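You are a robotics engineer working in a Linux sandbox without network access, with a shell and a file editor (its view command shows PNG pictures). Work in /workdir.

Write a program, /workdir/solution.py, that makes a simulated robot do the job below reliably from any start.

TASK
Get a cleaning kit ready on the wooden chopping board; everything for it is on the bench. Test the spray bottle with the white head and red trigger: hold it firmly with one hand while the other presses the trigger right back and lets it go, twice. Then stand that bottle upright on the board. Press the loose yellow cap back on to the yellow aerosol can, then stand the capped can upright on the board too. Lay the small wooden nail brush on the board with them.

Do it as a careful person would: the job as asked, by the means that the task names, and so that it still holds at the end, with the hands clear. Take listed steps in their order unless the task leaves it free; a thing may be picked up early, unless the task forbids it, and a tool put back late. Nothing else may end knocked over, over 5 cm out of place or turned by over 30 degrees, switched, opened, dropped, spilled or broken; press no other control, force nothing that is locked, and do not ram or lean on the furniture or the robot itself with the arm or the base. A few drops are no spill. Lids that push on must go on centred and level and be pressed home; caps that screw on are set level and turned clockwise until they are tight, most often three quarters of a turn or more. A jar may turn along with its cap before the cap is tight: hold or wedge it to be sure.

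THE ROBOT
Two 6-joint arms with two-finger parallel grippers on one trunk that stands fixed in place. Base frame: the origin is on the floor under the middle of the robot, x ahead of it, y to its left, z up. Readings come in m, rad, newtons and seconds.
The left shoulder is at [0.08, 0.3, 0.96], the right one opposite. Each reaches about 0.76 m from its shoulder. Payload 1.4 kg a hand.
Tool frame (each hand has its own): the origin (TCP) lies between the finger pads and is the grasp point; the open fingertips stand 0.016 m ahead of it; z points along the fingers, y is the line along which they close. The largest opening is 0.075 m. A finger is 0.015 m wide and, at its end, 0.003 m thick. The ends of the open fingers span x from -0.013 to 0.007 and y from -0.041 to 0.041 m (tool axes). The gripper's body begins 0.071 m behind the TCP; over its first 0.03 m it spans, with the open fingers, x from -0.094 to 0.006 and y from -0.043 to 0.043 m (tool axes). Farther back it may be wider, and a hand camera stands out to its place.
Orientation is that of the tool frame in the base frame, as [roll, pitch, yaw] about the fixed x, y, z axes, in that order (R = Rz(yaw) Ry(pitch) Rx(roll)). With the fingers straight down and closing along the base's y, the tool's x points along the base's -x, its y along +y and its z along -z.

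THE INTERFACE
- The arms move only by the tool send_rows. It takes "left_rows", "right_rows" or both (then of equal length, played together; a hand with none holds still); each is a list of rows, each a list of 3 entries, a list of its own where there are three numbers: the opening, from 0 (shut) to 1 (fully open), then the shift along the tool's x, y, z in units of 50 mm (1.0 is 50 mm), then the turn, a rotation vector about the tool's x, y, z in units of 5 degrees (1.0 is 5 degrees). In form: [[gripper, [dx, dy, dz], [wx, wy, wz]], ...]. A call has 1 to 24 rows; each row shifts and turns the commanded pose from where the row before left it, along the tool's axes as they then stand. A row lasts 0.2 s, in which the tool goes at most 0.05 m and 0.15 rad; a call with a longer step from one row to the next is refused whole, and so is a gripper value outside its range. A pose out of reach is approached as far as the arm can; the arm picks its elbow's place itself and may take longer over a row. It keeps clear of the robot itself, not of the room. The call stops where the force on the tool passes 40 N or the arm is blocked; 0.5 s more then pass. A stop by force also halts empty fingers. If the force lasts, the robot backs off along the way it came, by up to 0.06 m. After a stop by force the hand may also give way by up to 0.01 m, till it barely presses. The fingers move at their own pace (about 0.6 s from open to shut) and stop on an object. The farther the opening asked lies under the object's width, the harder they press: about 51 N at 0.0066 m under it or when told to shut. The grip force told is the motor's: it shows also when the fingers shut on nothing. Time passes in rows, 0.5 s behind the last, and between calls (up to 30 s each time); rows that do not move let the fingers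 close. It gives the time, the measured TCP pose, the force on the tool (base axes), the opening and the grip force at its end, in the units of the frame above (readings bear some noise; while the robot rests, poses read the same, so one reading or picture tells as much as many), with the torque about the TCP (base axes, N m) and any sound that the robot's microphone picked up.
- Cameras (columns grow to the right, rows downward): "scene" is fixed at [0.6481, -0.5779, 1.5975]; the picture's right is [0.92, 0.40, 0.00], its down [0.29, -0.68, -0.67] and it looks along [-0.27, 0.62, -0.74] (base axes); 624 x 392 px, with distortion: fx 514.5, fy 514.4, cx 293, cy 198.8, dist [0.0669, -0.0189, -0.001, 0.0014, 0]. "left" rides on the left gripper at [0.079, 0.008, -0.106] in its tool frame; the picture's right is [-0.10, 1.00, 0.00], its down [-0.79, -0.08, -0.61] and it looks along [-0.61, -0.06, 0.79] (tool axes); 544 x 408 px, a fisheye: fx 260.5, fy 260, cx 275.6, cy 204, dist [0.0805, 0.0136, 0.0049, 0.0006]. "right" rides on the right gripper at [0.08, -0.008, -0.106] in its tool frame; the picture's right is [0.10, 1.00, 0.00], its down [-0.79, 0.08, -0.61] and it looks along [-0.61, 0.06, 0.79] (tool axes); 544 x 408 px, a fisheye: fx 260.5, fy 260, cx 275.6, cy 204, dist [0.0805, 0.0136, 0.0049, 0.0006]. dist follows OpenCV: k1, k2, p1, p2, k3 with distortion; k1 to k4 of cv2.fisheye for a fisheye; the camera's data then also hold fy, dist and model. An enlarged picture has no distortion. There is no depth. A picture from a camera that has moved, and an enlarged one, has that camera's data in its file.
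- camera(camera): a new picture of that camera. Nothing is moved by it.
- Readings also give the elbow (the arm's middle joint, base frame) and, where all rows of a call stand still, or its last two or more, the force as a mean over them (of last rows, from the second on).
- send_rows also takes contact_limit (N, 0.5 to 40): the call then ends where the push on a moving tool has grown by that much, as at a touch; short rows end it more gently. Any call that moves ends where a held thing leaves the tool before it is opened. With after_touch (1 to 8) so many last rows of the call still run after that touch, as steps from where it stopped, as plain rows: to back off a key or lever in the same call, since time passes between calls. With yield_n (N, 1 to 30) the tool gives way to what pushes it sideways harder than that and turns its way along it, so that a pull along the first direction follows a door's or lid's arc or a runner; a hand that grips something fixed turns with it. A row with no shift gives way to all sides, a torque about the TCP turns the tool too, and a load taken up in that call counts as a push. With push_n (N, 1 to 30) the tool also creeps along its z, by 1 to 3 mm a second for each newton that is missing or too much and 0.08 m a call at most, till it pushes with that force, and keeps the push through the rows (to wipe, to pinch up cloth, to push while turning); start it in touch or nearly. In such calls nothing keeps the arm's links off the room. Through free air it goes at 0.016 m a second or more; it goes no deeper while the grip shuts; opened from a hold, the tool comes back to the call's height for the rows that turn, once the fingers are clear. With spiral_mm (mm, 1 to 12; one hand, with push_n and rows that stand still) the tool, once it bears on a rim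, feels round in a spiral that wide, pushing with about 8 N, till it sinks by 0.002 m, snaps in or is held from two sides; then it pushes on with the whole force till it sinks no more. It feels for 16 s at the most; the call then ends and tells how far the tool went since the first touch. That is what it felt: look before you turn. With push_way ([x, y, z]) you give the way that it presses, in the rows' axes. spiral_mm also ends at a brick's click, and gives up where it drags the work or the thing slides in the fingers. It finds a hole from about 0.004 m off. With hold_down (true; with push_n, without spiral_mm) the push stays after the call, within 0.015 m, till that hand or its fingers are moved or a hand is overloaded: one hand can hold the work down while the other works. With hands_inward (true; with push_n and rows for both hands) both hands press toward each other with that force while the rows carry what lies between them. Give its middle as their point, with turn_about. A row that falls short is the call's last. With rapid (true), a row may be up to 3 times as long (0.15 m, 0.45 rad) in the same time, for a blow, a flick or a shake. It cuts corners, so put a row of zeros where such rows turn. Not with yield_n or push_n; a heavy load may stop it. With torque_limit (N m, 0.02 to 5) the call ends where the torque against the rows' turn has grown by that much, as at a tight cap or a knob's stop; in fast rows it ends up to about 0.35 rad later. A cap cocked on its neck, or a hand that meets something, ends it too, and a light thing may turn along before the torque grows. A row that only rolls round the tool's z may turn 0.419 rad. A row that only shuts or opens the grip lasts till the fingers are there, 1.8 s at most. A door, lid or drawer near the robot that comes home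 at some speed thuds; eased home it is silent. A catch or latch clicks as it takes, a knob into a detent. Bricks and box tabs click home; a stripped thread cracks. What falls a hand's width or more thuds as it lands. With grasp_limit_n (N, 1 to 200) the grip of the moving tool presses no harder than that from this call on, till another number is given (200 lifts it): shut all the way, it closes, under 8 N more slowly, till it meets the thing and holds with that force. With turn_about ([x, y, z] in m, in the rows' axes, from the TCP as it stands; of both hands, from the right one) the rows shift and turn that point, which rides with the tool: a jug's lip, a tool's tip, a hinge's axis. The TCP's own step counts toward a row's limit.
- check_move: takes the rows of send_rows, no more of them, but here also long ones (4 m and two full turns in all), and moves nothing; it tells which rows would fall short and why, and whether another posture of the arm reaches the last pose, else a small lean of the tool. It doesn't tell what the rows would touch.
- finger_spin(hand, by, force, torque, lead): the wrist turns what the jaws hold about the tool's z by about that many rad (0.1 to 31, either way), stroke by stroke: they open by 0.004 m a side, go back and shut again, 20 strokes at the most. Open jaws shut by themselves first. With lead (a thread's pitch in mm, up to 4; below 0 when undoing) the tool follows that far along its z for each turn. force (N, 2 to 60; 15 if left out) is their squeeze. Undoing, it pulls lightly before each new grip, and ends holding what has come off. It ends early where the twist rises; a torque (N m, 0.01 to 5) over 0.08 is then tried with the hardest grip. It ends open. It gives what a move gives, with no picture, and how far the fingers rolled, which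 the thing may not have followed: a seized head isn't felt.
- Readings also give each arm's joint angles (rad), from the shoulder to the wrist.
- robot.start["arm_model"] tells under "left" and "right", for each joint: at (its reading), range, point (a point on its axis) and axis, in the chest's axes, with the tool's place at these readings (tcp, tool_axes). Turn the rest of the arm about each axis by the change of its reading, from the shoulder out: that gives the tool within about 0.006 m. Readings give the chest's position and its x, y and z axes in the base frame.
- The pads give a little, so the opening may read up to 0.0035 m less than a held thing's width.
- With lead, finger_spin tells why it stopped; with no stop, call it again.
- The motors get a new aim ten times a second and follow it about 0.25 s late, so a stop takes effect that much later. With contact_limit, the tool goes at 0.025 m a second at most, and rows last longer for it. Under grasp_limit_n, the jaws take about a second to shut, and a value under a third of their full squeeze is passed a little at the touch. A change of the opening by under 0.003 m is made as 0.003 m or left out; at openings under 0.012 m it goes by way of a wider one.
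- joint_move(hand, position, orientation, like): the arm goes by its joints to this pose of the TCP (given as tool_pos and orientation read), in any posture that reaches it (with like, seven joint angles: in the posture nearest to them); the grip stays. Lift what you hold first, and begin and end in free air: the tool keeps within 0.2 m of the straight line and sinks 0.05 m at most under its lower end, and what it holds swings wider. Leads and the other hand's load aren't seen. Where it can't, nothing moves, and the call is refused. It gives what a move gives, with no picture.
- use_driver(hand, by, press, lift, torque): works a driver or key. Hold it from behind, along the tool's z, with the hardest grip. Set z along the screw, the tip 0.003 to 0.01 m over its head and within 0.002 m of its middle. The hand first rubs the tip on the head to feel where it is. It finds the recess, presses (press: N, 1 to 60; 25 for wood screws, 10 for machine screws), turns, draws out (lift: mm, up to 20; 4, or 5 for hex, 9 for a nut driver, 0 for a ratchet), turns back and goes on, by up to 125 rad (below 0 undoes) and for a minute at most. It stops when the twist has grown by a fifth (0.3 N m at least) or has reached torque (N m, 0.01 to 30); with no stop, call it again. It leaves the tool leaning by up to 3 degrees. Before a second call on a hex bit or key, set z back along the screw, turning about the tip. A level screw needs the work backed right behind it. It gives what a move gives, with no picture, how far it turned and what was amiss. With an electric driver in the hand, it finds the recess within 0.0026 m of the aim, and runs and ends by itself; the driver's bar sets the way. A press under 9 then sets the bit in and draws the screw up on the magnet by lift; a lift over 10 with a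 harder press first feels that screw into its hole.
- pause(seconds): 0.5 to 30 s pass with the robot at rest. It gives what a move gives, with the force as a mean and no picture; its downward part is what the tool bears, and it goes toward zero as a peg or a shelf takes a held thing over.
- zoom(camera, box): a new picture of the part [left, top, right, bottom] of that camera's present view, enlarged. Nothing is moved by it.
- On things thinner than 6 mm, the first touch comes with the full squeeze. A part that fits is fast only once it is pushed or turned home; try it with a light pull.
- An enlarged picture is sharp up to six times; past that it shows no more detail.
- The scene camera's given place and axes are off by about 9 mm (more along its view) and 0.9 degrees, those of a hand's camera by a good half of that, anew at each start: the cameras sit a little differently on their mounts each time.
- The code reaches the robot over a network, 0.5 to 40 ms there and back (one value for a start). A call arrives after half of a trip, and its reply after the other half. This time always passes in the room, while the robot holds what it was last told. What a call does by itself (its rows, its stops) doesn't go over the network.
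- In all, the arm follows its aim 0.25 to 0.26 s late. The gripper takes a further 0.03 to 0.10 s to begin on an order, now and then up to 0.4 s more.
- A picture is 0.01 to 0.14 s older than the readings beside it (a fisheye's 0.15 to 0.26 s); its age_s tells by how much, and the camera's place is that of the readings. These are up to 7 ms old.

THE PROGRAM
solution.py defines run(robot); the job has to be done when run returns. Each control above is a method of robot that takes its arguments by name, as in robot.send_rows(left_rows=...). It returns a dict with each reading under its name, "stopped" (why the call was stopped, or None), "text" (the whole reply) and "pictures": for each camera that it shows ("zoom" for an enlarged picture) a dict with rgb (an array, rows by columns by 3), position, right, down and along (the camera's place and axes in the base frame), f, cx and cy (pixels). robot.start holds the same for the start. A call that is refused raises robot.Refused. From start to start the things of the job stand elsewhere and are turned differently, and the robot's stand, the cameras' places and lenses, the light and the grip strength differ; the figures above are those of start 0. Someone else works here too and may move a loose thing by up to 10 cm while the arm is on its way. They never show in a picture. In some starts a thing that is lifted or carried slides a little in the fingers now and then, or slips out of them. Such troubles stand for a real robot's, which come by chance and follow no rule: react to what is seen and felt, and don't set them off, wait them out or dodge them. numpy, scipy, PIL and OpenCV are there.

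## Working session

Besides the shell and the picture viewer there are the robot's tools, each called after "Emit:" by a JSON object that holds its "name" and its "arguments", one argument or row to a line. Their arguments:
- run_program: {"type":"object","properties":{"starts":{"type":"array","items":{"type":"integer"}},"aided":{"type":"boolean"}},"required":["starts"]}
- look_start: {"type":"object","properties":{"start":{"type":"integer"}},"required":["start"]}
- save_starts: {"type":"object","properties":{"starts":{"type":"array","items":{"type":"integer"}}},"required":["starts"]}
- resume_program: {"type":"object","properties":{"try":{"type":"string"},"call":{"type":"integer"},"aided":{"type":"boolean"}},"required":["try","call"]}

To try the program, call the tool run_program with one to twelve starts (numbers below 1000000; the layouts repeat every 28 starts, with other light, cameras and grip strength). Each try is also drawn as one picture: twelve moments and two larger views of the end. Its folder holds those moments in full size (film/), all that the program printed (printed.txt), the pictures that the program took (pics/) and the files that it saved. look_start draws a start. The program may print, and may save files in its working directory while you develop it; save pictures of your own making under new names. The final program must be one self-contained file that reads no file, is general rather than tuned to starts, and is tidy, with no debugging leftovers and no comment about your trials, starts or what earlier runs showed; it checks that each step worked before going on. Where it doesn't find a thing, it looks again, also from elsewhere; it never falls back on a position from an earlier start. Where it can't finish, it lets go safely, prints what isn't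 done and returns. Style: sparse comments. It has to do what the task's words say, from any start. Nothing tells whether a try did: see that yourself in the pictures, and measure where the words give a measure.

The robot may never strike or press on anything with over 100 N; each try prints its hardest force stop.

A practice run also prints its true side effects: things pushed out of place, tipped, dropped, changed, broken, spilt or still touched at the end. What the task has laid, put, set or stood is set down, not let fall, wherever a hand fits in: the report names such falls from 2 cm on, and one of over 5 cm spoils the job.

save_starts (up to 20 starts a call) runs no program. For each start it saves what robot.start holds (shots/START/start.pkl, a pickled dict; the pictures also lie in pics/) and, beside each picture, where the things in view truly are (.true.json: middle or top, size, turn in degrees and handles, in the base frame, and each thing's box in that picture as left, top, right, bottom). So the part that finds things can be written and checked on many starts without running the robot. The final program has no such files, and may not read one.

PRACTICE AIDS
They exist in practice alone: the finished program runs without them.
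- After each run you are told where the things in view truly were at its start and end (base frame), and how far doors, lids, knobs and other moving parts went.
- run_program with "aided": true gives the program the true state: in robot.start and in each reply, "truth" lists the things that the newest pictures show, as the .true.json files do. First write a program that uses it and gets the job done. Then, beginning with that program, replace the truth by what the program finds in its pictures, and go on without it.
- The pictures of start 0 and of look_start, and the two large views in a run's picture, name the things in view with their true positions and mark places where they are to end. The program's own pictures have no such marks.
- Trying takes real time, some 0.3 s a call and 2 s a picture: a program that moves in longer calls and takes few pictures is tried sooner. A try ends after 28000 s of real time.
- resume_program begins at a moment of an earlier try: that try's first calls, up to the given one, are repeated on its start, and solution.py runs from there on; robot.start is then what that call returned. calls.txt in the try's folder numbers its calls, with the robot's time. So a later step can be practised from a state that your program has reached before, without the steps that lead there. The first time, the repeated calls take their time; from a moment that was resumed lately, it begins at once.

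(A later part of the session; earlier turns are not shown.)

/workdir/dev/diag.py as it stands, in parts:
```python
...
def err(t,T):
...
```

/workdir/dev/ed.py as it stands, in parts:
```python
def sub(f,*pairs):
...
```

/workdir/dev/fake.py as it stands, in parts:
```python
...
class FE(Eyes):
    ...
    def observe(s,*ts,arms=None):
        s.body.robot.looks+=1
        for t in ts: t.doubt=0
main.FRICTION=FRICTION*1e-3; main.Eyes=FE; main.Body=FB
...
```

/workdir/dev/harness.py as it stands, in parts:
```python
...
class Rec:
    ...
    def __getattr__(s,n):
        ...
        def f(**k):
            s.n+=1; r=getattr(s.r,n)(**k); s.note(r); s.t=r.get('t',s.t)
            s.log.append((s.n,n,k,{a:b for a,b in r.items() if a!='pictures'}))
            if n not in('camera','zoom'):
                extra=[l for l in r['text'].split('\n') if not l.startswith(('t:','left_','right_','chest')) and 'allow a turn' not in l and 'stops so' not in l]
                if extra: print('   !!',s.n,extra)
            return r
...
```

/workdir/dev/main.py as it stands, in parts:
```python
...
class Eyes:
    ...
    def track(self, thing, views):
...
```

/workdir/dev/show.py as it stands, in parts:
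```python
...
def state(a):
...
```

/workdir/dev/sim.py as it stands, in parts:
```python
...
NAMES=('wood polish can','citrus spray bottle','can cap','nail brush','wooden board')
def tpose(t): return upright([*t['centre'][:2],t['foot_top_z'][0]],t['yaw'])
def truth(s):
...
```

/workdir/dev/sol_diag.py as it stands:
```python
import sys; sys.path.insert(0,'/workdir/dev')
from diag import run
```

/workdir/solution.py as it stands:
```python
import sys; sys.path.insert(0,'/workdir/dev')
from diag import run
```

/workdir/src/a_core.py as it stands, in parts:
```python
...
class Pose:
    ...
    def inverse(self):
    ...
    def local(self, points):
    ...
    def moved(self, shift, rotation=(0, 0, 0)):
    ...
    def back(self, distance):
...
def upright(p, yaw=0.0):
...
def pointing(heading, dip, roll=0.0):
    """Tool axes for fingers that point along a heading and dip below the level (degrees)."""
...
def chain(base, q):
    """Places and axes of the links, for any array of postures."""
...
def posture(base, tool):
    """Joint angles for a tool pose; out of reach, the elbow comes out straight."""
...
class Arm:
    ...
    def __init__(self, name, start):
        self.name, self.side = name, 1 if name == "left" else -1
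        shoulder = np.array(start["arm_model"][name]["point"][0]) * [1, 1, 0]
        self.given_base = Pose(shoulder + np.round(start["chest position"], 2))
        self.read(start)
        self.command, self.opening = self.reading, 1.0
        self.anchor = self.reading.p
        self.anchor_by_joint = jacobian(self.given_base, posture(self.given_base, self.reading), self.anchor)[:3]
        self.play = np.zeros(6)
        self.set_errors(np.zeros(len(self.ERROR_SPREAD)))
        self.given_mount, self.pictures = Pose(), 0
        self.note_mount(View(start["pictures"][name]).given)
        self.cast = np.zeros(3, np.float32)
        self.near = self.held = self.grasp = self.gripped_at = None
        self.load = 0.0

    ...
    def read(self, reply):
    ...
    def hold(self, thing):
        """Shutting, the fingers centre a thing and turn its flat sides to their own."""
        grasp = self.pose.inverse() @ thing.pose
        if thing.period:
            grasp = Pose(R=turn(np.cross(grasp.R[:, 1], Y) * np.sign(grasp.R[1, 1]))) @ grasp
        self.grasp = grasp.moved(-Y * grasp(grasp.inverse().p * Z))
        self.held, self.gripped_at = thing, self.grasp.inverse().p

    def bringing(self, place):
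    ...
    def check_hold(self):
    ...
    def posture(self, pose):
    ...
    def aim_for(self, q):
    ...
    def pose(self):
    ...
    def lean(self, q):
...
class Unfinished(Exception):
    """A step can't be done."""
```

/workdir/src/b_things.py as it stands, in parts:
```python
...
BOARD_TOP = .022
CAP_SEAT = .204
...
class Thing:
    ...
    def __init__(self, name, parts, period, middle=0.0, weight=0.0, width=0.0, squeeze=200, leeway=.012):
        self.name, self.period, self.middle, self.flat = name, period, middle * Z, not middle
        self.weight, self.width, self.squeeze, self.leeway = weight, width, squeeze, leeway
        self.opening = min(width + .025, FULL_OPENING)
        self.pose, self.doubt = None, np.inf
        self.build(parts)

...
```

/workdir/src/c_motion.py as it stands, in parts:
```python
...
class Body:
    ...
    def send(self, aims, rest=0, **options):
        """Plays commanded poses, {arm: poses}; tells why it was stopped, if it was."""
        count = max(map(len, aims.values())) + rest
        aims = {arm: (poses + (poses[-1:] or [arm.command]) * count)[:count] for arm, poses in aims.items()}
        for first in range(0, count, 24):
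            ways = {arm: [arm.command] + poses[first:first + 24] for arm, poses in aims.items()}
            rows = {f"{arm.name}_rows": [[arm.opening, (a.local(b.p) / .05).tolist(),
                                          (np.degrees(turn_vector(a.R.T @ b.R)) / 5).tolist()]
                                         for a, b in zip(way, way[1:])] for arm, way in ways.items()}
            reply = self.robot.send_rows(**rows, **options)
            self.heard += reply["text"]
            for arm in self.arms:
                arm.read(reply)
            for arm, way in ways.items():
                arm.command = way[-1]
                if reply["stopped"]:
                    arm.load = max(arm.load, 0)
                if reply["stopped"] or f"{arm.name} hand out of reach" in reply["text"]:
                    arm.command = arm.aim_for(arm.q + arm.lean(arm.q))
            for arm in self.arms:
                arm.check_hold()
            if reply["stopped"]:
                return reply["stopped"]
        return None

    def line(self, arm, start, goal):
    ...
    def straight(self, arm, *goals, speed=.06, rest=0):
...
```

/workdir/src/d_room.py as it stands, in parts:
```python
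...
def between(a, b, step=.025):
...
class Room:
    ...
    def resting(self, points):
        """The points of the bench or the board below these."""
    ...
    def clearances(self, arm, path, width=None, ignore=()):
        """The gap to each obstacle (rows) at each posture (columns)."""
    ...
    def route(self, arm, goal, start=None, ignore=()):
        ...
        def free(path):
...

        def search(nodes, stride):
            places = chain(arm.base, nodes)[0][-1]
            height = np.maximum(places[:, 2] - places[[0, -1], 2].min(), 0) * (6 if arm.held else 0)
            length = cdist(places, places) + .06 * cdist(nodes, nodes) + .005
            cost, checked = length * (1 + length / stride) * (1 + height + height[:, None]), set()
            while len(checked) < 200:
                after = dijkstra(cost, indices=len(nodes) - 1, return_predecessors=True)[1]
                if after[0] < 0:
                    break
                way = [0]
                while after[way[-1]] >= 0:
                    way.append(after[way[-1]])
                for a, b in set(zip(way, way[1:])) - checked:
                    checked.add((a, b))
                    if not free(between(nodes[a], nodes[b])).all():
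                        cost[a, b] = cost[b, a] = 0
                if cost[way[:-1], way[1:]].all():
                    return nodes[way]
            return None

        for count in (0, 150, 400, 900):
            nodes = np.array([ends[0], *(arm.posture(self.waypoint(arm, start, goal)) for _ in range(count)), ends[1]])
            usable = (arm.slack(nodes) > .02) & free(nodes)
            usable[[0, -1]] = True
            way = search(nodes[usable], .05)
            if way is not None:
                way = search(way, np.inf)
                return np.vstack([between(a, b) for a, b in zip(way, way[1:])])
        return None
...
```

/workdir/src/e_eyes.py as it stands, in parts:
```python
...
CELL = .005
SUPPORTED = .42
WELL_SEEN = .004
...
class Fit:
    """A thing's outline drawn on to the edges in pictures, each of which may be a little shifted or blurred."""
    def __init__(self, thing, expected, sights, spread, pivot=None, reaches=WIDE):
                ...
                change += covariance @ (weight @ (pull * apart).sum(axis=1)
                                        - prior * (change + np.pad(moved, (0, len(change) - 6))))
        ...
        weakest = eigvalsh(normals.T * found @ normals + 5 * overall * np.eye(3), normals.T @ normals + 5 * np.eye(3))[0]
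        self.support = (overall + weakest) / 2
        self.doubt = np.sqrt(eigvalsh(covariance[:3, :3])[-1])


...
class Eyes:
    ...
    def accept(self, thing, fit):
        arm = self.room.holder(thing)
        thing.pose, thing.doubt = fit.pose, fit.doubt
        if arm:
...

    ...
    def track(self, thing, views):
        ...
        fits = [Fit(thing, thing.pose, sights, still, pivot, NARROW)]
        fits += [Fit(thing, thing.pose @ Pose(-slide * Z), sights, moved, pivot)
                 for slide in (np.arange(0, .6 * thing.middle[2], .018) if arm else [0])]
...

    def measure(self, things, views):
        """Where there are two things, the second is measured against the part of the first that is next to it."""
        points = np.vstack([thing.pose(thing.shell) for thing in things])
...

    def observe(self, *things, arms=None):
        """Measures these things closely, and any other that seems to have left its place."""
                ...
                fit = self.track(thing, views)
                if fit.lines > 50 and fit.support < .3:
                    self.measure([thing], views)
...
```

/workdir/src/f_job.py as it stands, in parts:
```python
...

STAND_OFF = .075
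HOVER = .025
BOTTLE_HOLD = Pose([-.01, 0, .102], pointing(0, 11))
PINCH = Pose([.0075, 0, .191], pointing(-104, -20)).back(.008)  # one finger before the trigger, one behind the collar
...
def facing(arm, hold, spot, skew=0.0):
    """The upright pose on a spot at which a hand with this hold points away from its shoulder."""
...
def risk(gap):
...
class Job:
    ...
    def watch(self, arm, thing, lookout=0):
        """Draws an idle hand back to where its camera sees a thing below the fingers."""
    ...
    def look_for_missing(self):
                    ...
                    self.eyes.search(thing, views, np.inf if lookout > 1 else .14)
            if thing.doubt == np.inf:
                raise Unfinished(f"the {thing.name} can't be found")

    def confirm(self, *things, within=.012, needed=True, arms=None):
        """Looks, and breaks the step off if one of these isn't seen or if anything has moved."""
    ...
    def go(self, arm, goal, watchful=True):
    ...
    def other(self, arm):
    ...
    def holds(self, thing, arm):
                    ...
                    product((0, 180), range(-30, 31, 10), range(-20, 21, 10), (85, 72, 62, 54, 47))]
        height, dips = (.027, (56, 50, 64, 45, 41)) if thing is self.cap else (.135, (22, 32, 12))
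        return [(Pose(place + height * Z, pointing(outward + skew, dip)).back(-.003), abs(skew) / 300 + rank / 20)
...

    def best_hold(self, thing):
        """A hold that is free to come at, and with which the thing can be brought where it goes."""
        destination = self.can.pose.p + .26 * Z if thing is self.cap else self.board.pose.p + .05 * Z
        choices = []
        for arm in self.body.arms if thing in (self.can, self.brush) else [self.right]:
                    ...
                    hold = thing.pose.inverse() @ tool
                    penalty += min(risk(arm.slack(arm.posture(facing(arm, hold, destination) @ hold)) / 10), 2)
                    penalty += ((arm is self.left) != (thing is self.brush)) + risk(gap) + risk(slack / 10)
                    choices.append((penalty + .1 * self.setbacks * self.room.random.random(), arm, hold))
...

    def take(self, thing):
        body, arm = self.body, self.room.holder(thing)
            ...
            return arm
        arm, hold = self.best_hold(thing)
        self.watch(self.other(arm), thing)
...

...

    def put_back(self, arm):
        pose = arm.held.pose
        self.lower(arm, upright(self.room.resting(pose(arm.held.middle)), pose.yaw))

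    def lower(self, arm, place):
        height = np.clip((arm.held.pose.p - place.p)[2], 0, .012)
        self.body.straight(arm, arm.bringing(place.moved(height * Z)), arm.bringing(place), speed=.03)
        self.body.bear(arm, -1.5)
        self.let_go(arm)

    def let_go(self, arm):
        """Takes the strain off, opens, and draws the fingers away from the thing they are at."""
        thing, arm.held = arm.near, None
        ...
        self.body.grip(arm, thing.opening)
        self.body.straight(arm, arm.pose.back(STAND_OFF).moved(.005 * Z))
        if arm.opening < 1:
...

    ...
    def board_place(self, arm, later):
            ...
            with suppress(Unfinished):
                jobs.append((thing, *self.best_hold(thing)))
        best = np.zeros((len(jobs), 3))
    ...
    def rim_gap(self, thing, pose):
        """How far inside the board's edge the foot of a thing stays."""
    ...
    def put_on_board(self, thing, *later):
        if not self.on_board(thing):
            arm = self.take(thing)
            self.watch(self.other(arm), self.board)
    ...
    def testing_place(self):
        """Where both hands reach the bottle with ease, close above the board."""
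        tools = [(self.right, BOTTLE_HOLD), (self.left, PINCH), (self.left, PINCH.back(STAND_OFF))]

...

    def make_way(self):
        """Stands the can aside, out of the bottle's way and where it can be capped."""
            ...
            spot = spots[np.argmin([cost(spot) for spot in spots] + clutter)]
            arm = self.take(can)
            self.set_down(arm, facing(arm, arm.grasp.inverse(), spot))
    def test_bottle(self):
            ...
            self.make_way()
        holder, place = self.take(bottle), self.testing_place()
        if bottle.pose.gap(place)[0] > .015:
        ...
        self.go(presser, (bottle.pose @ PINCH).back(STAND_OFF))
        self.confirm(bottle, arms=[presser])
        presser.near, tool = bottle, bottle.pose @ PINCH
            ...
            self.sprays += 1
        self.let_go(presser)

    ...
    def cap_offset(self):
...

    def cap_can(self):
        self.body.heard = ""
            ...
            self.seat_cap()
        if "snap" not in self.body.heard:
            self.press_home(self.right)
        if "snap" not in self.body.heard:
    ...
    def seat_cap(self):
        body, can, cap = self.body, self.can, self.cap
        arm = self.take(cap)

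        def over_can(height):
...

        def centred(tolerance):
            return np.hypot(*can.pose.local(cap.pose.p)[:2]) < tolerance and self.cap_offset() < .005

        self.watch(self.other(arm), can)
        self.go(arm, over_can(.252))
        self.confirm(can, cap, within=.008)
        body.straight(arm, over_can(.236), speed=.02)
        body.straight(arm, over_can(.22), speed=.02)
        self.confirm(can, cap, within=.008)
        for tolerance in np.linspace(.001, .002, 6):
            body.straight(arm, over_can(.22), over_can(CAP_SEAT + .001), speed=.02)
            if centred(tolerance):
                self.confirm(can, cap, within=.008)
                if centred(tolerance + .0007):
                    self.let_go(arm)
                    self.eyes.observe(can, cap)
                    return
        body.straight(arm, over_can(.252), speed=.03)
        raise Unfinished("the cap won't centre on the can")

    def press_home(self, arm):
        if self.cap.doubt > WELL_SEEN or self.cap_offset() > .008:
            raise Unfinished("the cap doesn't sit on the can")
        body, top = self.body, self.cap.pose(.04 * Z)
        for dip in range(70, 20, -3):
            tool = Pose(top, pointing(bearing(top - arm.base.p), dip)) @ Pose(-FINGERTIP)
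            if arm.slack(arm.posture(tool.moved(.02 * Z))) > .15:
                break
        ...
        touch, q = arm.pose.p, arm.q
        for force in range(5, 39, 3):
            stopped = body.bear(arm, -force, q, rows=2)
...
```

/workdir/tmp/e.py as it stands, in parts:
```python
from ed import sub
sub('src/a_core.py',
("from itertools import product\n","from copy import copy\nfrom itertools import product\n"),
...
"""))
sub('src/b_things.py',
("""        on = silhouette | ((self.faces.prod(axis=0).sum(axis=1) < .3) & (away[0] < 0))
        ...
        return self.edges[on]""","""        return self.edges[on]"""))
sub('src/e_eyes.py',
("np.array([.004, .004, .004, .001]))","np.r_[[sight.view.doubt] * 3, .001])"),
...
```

```bash
cd /workdir && cp -r src tmp/src_c6 && cat > tmp/e1.py <<'E'
from ed import sub
sub('src/c_motion.py',
(('''            for arm in self.arms:
                arm.read(reply)
''','''            for arm in self.arms:
                arm.check_hold()'''),
'''            before = {arm: arm.reading for arm in self.arms}
            for arm in self.arms:
                arm.read(reply)
            for arm, way in ways.items():
                arm.command = way[-1]
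                if reply["stopped"] and arm.load < 0:
                    arm.command, arm.load = before[arm], 0.0
                elif reply["stopped"] or f"{arm.name} hand out of reach" in reply["text"]:
                    arm.command = arm.aim_for(arm.q + arm.lean(arm.q))
'''))
sub('src/d_room.py',
(('        def search(nodes, stride):','        for count in (0, 150'),
'''        def apart(a, b):
            return cdist(chain(arm.base, a)[0][-1], chain(arm.base, b)[0][-1]) + .06 * cdist(a, b)

        def search(nodes, stride):
            z = chain(arm.base, nodes)[0][-1][:, 2]
            height, length = np.maximum(z - z[[0, -1]].min(), 0) * (6 if arm.held else 0), apart(nodes, nodes) + .005
            cost, checked = length * (1 + length / stride) * (1 + height + height[:, None]), set()
            while len(checked) < 300:
                after = dijkstra(cost, indices=len(nodes) - 1, return_predecessors=True)[1]
                if after[0] < 0:
                    break
                way = [0]
                while after[way[-1]] >= 0:
                    way.append(after[way[-1]])
                for a, b in set(zip(way, way[1:])) - checked:
                    checked.add((a, b))
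                    path = between(nodes[a], nodes[b])
                    blocked = path[~free(path)]
                    if len(blocked):
                        away = apart(nodes, blocked[[len(blocked) // 2]])
                        detour = away + away.T - length
                        cost[detour < detour[a, b] + .001 * (stride < 1)] = 0
                if cost[way[:-1], way[1:]].all():
                    return nodes[way]
            return None

'''))
sub('src/e_eyes.py',
('SUPPORTED = .42','SUPPORTED = .36'),
('self.support = (overall + weakest) / 2','self.support = (overall + weakest) / 2 - min(.14, .05 * np.linalg.norm(moved[:3]) / spread[0])'),
(('        fits += [Fit(thing, thing.pose @ Pose(-slide','\n    def measure'),
'''        guesses = [thing.pose @ Pose(-slide * Z) for slide in np.arange(0, .6 * thing.middle[2], .018) if arm]
        fits += [Fit(thing, pose, sights, moved, pivot) for pose in guesses + [thing.seen_at if arm else thing.pose]]
        return max(fits, key=lambda fit: fit.support + .02 * (fit is fits[0]))
'''),
('thing.pose, thing.doubt = fit.pose, fit.doubt','thing.pose, thing.seen_at, thing.doubt = fit.pose, fit.pose, fit.doubt'),
('fit.lines > 50 and fit.support < .3','fit.lines > 50 and fit.support < .27'))
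sub('src/b_things.py',('self.pose, self.doubt = None, np.inf','self.pose, self.seen_at, self.doubt = None, None, np.inf'))
sub('src/a_core.py',('self.near = self.held = self.grasp = self.gripped_at = None','self.near = self.held = self.grasp = self.gripped_at = self.taken_from = None'),
('self.held, self.gripped_at = thing, self.grasp.inverse().p','self.held, self.gripped_at, self.taken_from = thing, self.grasp.inverse().p, thing.pose'))
sub('src/f_job.py',
('STAND_OFF = .075\n','STAND_OFF = .075\nPINCH_STAND_OFF = .05\n'),
('''            if thing.doubt == np.inf:
                raise''','''            if thing.doubt == np.inf:
                if self.room.holder(thing):
                    self.put_back(self.room.holder(thing))
                raise'''),
(('        height, dips = (.027','    def best_hold'),
'''        if thing is self.cap:
            ways = [(.027, dip) for dip in (56, 50, 64, 45, 41)]
        else:  # high enough for the gripper's body to pass over the can
            ways = [(max(.135, thing.shell[:, 2].max() - .032 / np.sin(np.radians(dip))), dip) for dip in (20, 12, 28)]
        return [(Pose(place + height * Z, pointing(outward + skew, dip)).back(-.003), abs(skew) / 300 + rank / 20)
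                for skew in range(-60, 61, 15) for rank, (height, dip) in enumerate(ways)]

'''),
('def best_hold(self, thing):','def best_hold(self, thing, destination):'),
('''        destination = self.can.pose.p + .26 * Z if thing is self.cap else self.board.pose.p + .05 * Z
''',''),
('''                    penalty += min(risk(arm.slack(arm.posture(facing(arm, hold, destination) @ hold)) / 10), 2)
''','''                    arrival = facing(arm, hold, destination + HOVER * Z) @ hold
                    penalty += min(risk(arm.slack(arm.posture(arrival)) / 10), 2)
'''),
('def take(self, thing):','def take(self, thing, destination):'),
('arm, hold = self.best_hold(thing)','arm, hold = self.best_hold(thing, destination)'),
('*self.best_hold(thing)','*self.best_hold(thing, self.board.pose(BOARD_TOP * Z))'),
('arm = self.take(thing)','arm = self.take(thing, self.board.pose(BOARD_TOP * Z))'),
('arm = self.take(can)','arm = self.take(can, spot)'),
('arm = self.take(cap)','arm = self.take(cap, can.pose(.235 * Z))'),
(('    def put_back','    def lower'),
'''    def put_back(self, arm):
        """Sets a load down right below if it is level and free there, else where it was taken from."""
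        thing, room = arm.held, self.room
        place = upright(room.resting(thing.pose(thing.middle)), thing.pose.yaw)
        foot = room.resting(place(thing.parts[0].rings[0]))
        gaps = room.clearances(arm, self.body.line(arm, arm.pose, arm.bringing(place)), ignore=[self.board])[1:]
        if np.ptp(foot[:, 2]) or self.eyes.edge.local(foot)[:, 0].min() < 0 or gaps.min() < -.003:
            place = arm.taken_from
            self.go(arm, arm.bringing(place.moved(HOVER * Z)), watchful=False)
        self.lower(arm, place)

'''),
('def let_go(self, arm):','def let_go(self, arm, distance=STAND_OFF):'),
('arm.pose.back(STAND_OFF).moved','arm.pose.back(distance).moved'),
(('        tools = [(self.right, BOTTLE_HOLD)','    def make_way'),
'''        tools = [(self.right, BOTTLE_HOLD), (self.left, PINCH), (self.left, PINCH.back(PINCH_STAND_OFF))]

        def merit(place):
            slack = min(arm.slack(arm.posture(place @ tool)) for arm, tool in tools)
            return min(slack, .18 + .03 * self.setbacks) + min(self.rim_gap(self.bottle, place), .03) / 2

        return max((upright([x, y, self.room.bench + BOARD_TOP + .03], yaw) for x, y, yaw in
                    product(np.arange(.46, .69, .025), np.arange(-.1, .19, .025), range(40, 81, 10))), key=merit)

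'''),
(('        holder, place = self.take(bottle)','        self.confirm(bottle, arms'),
'''        place = self.testing_place()
        holder = self.take(bottle, place.p)
        self.go(holder, holder.bringing(place))
        self.confirm(bottle)
        self.go(presser, (bottle.pose @ PINCH).back(PINCH_STAND_OFF))
'''),
('self.let_go(presser)','self.let_go(presser, PINCH_STAND_OFF)'),
(('    def cap_can','        if "snap" not in self.body.heard:\n            raise'),
'''    def cap_centred(self, tolerance):
        aside = np.hypot(*self.can.pose.local(self.cap.pose.p)[:2])
        return self.cap.doubt < WELL_SEEN and aside < tolerance and self.cap_offset() < .005 and self.cap.pose.tilt < 3

    def cap_can(self):
        if self.setbacks % 2 or self.room.holder(self.cap) or not self.cap_centred(.002):
            self.seat_cap()
        if "snap" not in self.body.heard:
            self.press_home(self.right)
'''),
(('        def centred(tolerance):','        self.watch(self.other(arm), can)'),''),
(('        body.straight(arm, over_can(.236)','        body, top = '),
'''        try:
            body.straight(arm, over_can(.236), speed=.02)
            body.straight(arm, over_can(.22), speed=.02)
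            self.confirm(can, cap, within=.008)
            for tolerance in np.linspace(.001, .002, 6):
                body.straight(arm, over_can(.22), over_can(CAP_SEAT + .001), speed=.02)
                if self.cap_centred(tolerance):
                    self.confirm(can, cap, within=.008)
                    if self.cap_centred(tolerance + .0005):
                        self.let_go(arm)
                        self.eyes.observe(can, cap)
                        return
            raise Unfinished("the cap won't centre on the can")
        finally:
            if arm.held:
                body.straight(arm, arm.pose.moved((.252 - can.pose.local(cap.pose.p)[2]) * Z), speed=.03)

    def press_home(self, arm):
        if not self.cap_centred(.0025):
            raise Unfinished("the cap doesn't sit true on the can")
'''),
('range(5, 39, 3)','range(5, 30 + self.setbacks, 3)'))
E
dev/py tmp/e1.py && time dev/fk 0
```

```text
0 ok [] [-0.107 -0.22 ] [21, 22, 29] [0.05, 0.05, 0.25, 0.0] 172 s 46 6
1 ok [] [-0.099 -0.219] [21, 22, 27] [0.05, 0.05, 0.25, 0.05] 171 s 43 7
2 ok [] [-0.069 -0.212] [20, 23, 23] [0.06, 0.05, 0.25, 0.0] 173 s 45 7
3 ok [] [-0.103 -0.19 ] [19, 21, 31] [0.05, 0.05, 0.25, 0.05] 169 s 44 7
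4 ok [] [-0.099 -0.225] [25, 21, 26] [0.05, 0.05, 0.25, 0.04] 172 s 44 8
5 ok [] [-0.106 -0.218] [20, 22, 30] [0.05, 0.05, 0.25, 0.05] 173 s 45 7
6 ok [] [-0.106 -0.22 ] [23, 20, 29] [0.05, 0.05, 0.25, 0.0] 176 s 46 7
7 ok [] [-0.103 -0.201] [24, 19, 24] [0.05, 0.05, 0.25, 0.05] 171 s 45 7
8 ok [] [-0.108 -0.222] [27, 21, 19] [0.05, 0.05, 0.25, 0.05] 172 s 44 7
9 ok [] [-0.101 -0.22 ] [22, 18, 24] [0.05, 0.05, 0.25, 0.05] 169 s 43 7
10 ok [] [-0.097 -0.221] [23, 22, 28] [0.05, 0.05, 0.25, 0.0] 170 s 45 7
11 ok [] [-0.104 -0.224] [36, 18, 19] [0.05, 0.05, 0.25, 0.05] 172 s 45 8
12 ok [] [-0.102 -0.227] [23, 21, 33] [0.05, 0.05, 0.25, 0.0] 172 s 44 7
13 ok [] [-0.101 -0.19 ] [22, 21, 38] [0.05, 0.05, 0.25, 0.05] 173 s 45 7
14 ok [] [-0.095 -0.222] [22, 23, 21] [0.05, 0.05, 0.25, 0.05] 172 s 45 7
15 ok [] [-0.044 -0.203] [25, 18, 18] [0.05, 0.05, 0.25, 0.05] 176 s 46 7
16 ok [] [-0.075 -0.209] [23, 23, 25] [0.05, 0.05, 0.25, 0.0] 170 s 44 8
17 ok [] [-0.102 -0.22 ] [22, 19, 19] [0.05, 0.05, 0.25, 0.0] 175 s 46 7
18 ok [] [-0.102 -0.197] [25, 24, 20] [0.05, 0.0, 0.25, 0.04] 170 s 45 7
19 ok [] [-0.102 -0.219] [23, 20, 19] [0.05, 0.05, 0.25, 0.05] 173 s 44 7
20 ok [] [-0.094 -0.221] [25, 17, 24] [0.05, 0.05, 0.25, 0.05] 173 s 45 7
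21 ok [] [-0.107 -0.21 ] [19, 23, 28] [0.06, 0.05, 0.25, 0.05] 177 s 46 7
22 ok [] [-0.093 -0.225] [23, 21, 25] [0.05, 0.05, 0.25, 0.05] 172 s 45 7
23 ok [] [-0.105 -0.217] [30, 23, 21] [0.05, 0.05, 0.25, 0.05] 173 s 45 8
24 ok [] [-0.1   -0.216] [22, 21, 18] [0.05, 0.05, 0.25, 0.05] 176 s 44 7
25 ok [] [-0.104 -0.229] [25, 21, 24] [0.05, 0.05, 0.25, 0.05] 174 s 44 7
26 ok [] [-0.106 -0.207] [22, 18, 23] [0.05, 0.05, 0.25, 0.05] 172 s 44 7
27 ok [] [-0.086 -0.22 ] [25, 21, 25] [0.05, 0.05, 0.25, 0.05] 172 s 44 7
real	1m42.574s
user	3m21.887s
sys	0m0.802s
```

```bash
cd /workdir && for m in 1 2 3; do echo MOVE $m; timeout 190 dev/fk $m | grep -v "ok \[\]" | cut -c1-330; done
```

```text
MOVE 1
MOVE 2
MOVE 3Traceback (most recent call last):
  File "/workdir/dev/fake.py", line 48, in <module>
    J.persist(step)
    ~~~~~~~~~^^^^^^
  File "/workdir/dev/main.py", line 1116, in persist
    self.recover()
    ~~~~~~~~~~~~^^
  File "/workdir/dev/main.py", line 1127, in recover
    self.look_for_missing()
    ~~~~~~~~~~~~~~~~~~~~~^^
  File "/workdir/dev/main.py", line 1164, in look_for_missing
    views += self.eyes.observe(thing) if thing.pose else self.eyes.observe()
TypeError: 'NoneType' object is not iterable
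```

```bash
cd /workdir && for m in 4 5; do echo MOVE $m; timeout 280 dev/fk $m | grep -v "ok \[\]" | cut -c1-330; done
```

```text
MOVE 4
25 FAIL stand the can on the board: the right arm finds no free way [('<lambda>', 1108), ('put_on_board', 1353), ('set_down', 1266)] ['the right arm finds no free way.', 'the right arm finds no free way.'] [-0.104 -0.229] [20, -367, -114] [0.03, 0.05, 0.25] 136 s 39 13
MOVE 5
```

```bash
cd /workdir && sed -i 's/        for t in ts: t.doubt=0$/        for t in ts: t.doubt=0\n        return []/' dev/fake.py && for m in 1 2 3; do dev/fk $m > tmp/fk$m.txt 2>&1; echo MOVE $m $(grep -c "ok \[\]" tmp/fk$m.txt); grep -v "ok \[\]" tmp/fk$m.txt| cut -c1-330; done
```

```text
MOVE 1 27
7 FAIL test the spray bottle: no hand can get at the spray bottle [('test_bottle', 1397), ('take', 1247)] ['no hand can get at the spray bottle.', 'no hand can get at the spray bottle.'] None [-213, -348, -123] [0.03] 189 s 56 16
MOVE 2 28
MOVE 3 28
```

```bash
cd /workdir && cat >> dev/fake.py <<'E'
if len(sys.argv)>3:
    import matplotlib; matplotlib.use('Agg')
E
python -c "import matplotlib" 2>&1; sed -i '$d' dev/fake.py; sed -i '$d' dev/fake.py; cat >> dev/fake.py <<'E'
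    if len(sys.argv)>3: print('   ',[(t.name,t.pose.p[:2].round(3).tolist(),round(t.pose.yaw)) for t in J.room.things],[tpose(r.truth[n]).p[:2].round(3).tolist() for n in NAMES])
E
dev/py dev/fake.py 1 '[7]' v 2>&1 | cut -c1-330; dev/py dev/fake.py 4 '[25]' v 2>&1 | cut -c1-330 | tail -8
```

```text
Traceback (most recent call last):
  File "<string>", line 1, in <module>
    import matplotlib
ModuleNotFoundError: No module named 'matplotlib'
7 FAIL test the spray bottle: no hand can get at the spray bottle [('test_bottle', 1397), ('take', 1247)] ['no hand can get at the spray bottle.', 'no hand can get at the spray bottle.'] None [-213, -348, -123] [0.03] 189 s 56 15
    [('can', [0.53, -0.38], 109), ('spray bottle', [0.664, -0.247], 7), ('cap', [0.547, -0.259], -90), ('nail brush', [0.634, 0.283], -55), ('board', [0.606, 0.071], -90)] [[0.506, -0.168], [0.633, -0.179], [0.547, -0.259], [0.634, 0.283], [0.606, 0.071]]
  noway right can from [ 0.513 -0.3    1.028] to [0.705 0.117 1.05 ] dip 20 [ 0.431  1.203  0.24   0.653  0.821 -0.402] -0.29 
     [[0.025, 0.378, 0.617, 0.333, 0.408, 0.173], [0.006, 0.018, 0.251, -0.009, 0.219, 0.436]] [[0.51, -0.3], [0.638, 0.155], [0.572, 0.388], [0.664, 0.189]] 0.855
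  noway right can from [ 0.513 -0.3    1.028] to [0.719 0.11  1.05 ] dip 20 [ 0.545  1.197  0.24   0.483  0.062 -0.022] -0.29 
     [[0.025, 0.378, 0.617, 0.333, 0.408, 0.173], [0.021, 0.023, 0.261, 0.0, 0.2, 0.431]] [[0.51, -0.3], [0.638, 0.155], [0.572, 0.388], [0.664, 0.189]] 0.855
  noway right can from [ 0.513 -0.3    1.028] to [0.722 0.109 1.05 ] dip 20 [ 0.533  1.198  0.24   0.484  0.109 -0.04 ] -0.29 
     [[0.025, 0.378, 0.617, 0.333, 0.408, 0.173], [0.02, 0.025, 0.263, -0.001, 0.207, 0.432]] [[0.51, -0.3], [0.638, 0.155], [0.572, 0.388], [0.664, 0.189]] 0.855
25 FAIL stand the can on the board: the right arm finds no free way [('<lambda>', 1108), ('put_on_board', 1353), ('set_down', 1266)] ['the right arm finds no free way.', 'the right arm finds no free way.'] [-0.104 -0.229] [20, -367, -114] [0.03, 0.05, 0.25] 136 s 39 12
    [('can', [0.51, -0.3], -95), ('spray bottle', [0.638, 0.155], 42), ('nail brush', [0.572, 0.388], -132), ('board', [0.664, 0.189], -84)] [[0.527, -0.052], [0.637, -0.083], [0.543, -0.153], [0.572, 0.388], [0.616, 0.155]]
```

```bash
cd /workdir && cat dev/evalsurvey.py dev/two; time dev/two dev/evalsurvey.py runs/018* runs/021* 2>&1 | cut -c1-200
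```

```text
from show import *
import main
dirs=sys.argv[2:]
for d in dirs[int(sys.argv[1])::2]:
    s=load(d,'s0033.pkl'); J=s['J']; views=s['views']; out=[]
    for t in J.room.things: t.pose=None
    for t in J.room.things:
        log=[]; F=main.Fit
        class G(F):
            def __init__(q,*a,**k):
                F.__init__(q,*a,**k); f=sys._getframe(1).f_locals; log.append((f['scores'][f['i'],f['j'],f['k']],q))
        main.Fit=G; ok=J.eyes.search(t,views); main.Fit=F; T=s['T'].get(NAMES[t.name])
        if not T: T=__import__('sim').truth(int(d.split('start')[1])%28)[NAMES[t.name]]
        good=lambda p: np.linalg.norm((p.p-T['centre'])[:2])<.012 and (not t.period or abs(wrap(p.yaw-T['yaw'],t.period))<10)
        out.append(('' if ok and good(t.pose) else 'BAD ')+t.name[-3:]+' '+' '.join(f"{sc:.2f}/{f.support:.2f}/{f.lines}{'*'*bool(good(f.pose))}" for sc,f in log[:3]))
    print(d[-3:],' | '.join(out))
#!/bin/bash
cd /workdir; dev/py -c "import main"; export OMP_NUM_THREADS=1 OPENBLAS_NUM_THREADS=1; s=$1; shift; dev/py $s 1 "$@" > tmp/o0 2>&1 & dev/py $s 0 "$@"; wait; cat tmp/o0
t58 can 1.33/0.64/3558* | tle 1.29/0.66/4577* | cap 0.74/0.89/470* | ush 0.29/0.68/1154* 0.27/0.10/225 0.26/0.28/371 | ard 3.70/0.79/2205* 2.81/0.21/1990 2.64/0.26/2171
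t60 can 1.40/0.60/4101* | tle 1.35/0.60/4490* | cap 0.75/0.82/627* | ush 0.35/0.65/782* 0.25/0.25/433 | ard 3.84/0.78/2476* 2.81/0.21/2304 2.54/0.07/2047
t62 can 1.64/0.63/4131* | tle 1.28/0.62/4400* | cap 0.75/0.87/618* | ush 0.32/0.67/808* 0.29/0.47/275 0.25/0.33/385 | ard 3.86/0.81/2273* 2.43/0.22/2090 2.38/0.19/2186
t64 can 1.47/0.60/4132* | tle 1.31/0.65/3882* | cap 0.75/0.86/943* | ush 0.34/0.61/1101* 0.22/0.38/357 0.21/0.13/240 | ard 3.87/0.84/2488* 3.01/0.19/2434 2.54/0.16/2242
t66 can 1.51/0.64/3549* | tle 1.32/0.67/4513* | cap 0.76/0.91/388* | ush 0.32/0.67/917* 0.25/0.23/229 0.24/0.14/348 | ard 3.83/0.86/2396* 2.92/0.25/2276 2.60/0.20/923
t68 can 1.38/0.66/3294* | tle 1.38/0.66/4706* | cap 0.78/0.86/381* | ush 0.35/0.72/769* 0.28/0.26/390 0.27/0.08/214 | ard 3.87/0.77/1752* 2.70/0.18/1480 2.50/0.18/1676
t70 can 1.43/0.61/4104* | tle 1.27/0.66/4180* 0.80/0.13/3558 0.79/0.08/2761 | cap 0.72/0.90/519* | ush 0.35/0.66/946* 0.23/0.32/386 0.22/0.10/120 | ard 3.83/0.83/2551* 2.74/0.17/857 2.34/0.20/2549
t72 can 1.29/0.64/3538* | tle 1.39/0.64/4294* | cap 0.75/0.86/522* | ush 0.31/0.67/904* 0.24/0.18/427 0.23/0.36/163 | ard 3.84/0.87/1978* 2.94/0.27/1880 2.40/0.05/527
t74 can 1.56/0.65/4166* | tle 1.32/0.66/4576* | cap 0.74/0.88/519* | ush 0.34/0.79/1146* 0.25/0.31/96 0.22/0.23/339 | ard 3.71/0.82/2648* 2.82/0.26/896 2.77/0.22/2623
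t76 can 1.50/0.63/3960* | tle 1.35/0.66/4140* | cap 0.73/0.89/521* | ush 0.28/0.71/843* 0.24/0.02/108 0.23/0.21/422 | ard 3.85/0.89/2307* 2.51/0.16/2296 2.42/0.11/1809
t78 can 1.47/0.58/3929* | tle 1.35/0.60/4050* | cap 0.74/0.83/686* | ush 0.36/0.73/767* 0.24/0.13/276 0.23/0.14/421 | ard 3.78/0.75/2319* 2.64/0.20/2147 2.46/0.19/2146
t80 can 1.38/0.66/3858* | tle 1.27/0.66/4579* | cap 0.77/0.90/439* | ush 0.27/0.20/167 0.26/0.18/345 0.24/0.70/757* | ard 3.76/0.77/2408* 2.62/0.16/2144 2.52/0.08/1877
t59 can 1.47/0.62/4244* | tle 1.24/0.67/4207* 0.84/0.08/2756 | cap 0.73/0.88/624* | ush 0.35/0.70/1170* | ard 3.87/0.87/2464* 2.66/0.10/2381 2.42/0.25/2428
t61 can 1.32/0.61/3944* | tle 1.29/0.63/4903* | cap 0.77/0.88/563* | ush 0.32/0.73/796* 0.28/0.40/71 0.24/0.24/364 | ard 3.88/0.78/2101* 2.49/0.21/2028 2.44/0.15/2083
t63 can 1.42/0.65/4031* | tle 1.28/0.64/4498* | cap 0.75/0.91/444* | ush 0.33/0.67/1228* 0.26/0.13/208 0.26/0.11/174 | ard 3.80/0.86/2654* 2.87/0.21/2486 2.66/0.05/1992
t65 can 1.46/0.63/3929* | tle 1.30/0.68/4345* 0.79/0.10/3037 | cap 0.75/0.90/552* | ush 0.29/0.59/835* 0.24/0.27/276 0.21/0.21/404 | ard 3.89/0.88/2119* 2.92/0.36/2068 2.57/0.24/2003
t67 can 1.45/0.62/3381* | tle 1.29/0.66/4253* | cap 0.76/0.91/366* | ush 0.27/0.63/1239* 0.20/0.09/231 0.19/0.16/163 | ard 3.89/0.83/2417* 2.72/0.09/2227 2.56/0.14/2153
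t69 can 1.42/0.62/4098* | tle 1.31/0.63/4729* | cap 0.76/0.87/654* | ush 0.30/0.68/879* 0.24/0.23/241 0.19/0.25/358 | ard 3.80/0.84/2434* 2.86/0.18/2268 2.78/0.09/449
t71 can 1.31/0.66/3423* | tle 1.37/0.63/4226* | cap 0.74/0.85/386* | ush 0.30/0.78/648* 0.25/0.15/456 0.24/0.32/97 | ard 3.71/0.78/2029* 2.71/0.35/1728 2.50/0.08/556
t73 can 1.44/0.64/3874* | tle 1.34/0.56/4363* | cap 0.75/0.86/762* | ush 0.32/0.71/961* 0.28/0.24/366 0.22/0.34/159 | ard 3.60/0.70/2342* 2.47/0.22/2070 2.44/0.10/1969
t75 can 1.50/0.67/3843* | tle 1.34/0.64/4837* | cap 0.76/0.89/548* | ush 0.32/0.69/700* 0.25/0.26/347 0.24/0.20/157 | ard 3.86/0.86/2297* 2.55/0.18/2223 2.47/0.03/1872
t77 can 1.56/0.67/3833* | tle 1.25/0.66/4330* | cap 0.76/0.93/568* | ush 0.33/0.76/932* 0.22/0.28/372 0.21/0.15/271 | ard 3.74/0.78/2304* 2.62/0.10/1893 2.45/0.25/2114
t79 can 1.48/0.62/3937* | tle 1.28/0.64/4416* 0.79/0.06/3000 | cap 0.75/0.89/520* | ush 0.30/0.63/928* 0.25/0.25/390 0.25/0.09/101 | ard 3.80/0.84/2233* 2.80/0.03/2155 2.45/0.22/2243
t81 can 1.51/0.64/3989* | tle 1.29/0.63/4652* | cap 0.73/0.86/730* | ush 0.28/0.44/359 0.27/0.68/959* 0.20/0.14/108 | ard 3.80/0.82/2524* 2.78/0.11/2331 2.51/0.15/2099
real	0m53.625s
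user	1m43.976s
sys	0m1.656s
```

```bash
cd /workdir && cat > tmp/t2.py <<'E'
from show import *
s0,J0=state('72:195'); s,J=state('72:201'); J.can.seen_at=s0['after']['can']
f=J.eyes.track(J.can,s['close']); J.can.pose=f.pose; print(f.support,err(J.can,s['T']))
E
dev/py tmp/t2.py; sed -i "s/'stops so' not in l\]/'stops so' not in l]/" dev/harness.py; cp dev/sol_diag.py solution.py
```

```text
0.8079961199052024 e[1 2 1] tilt 1/1
```

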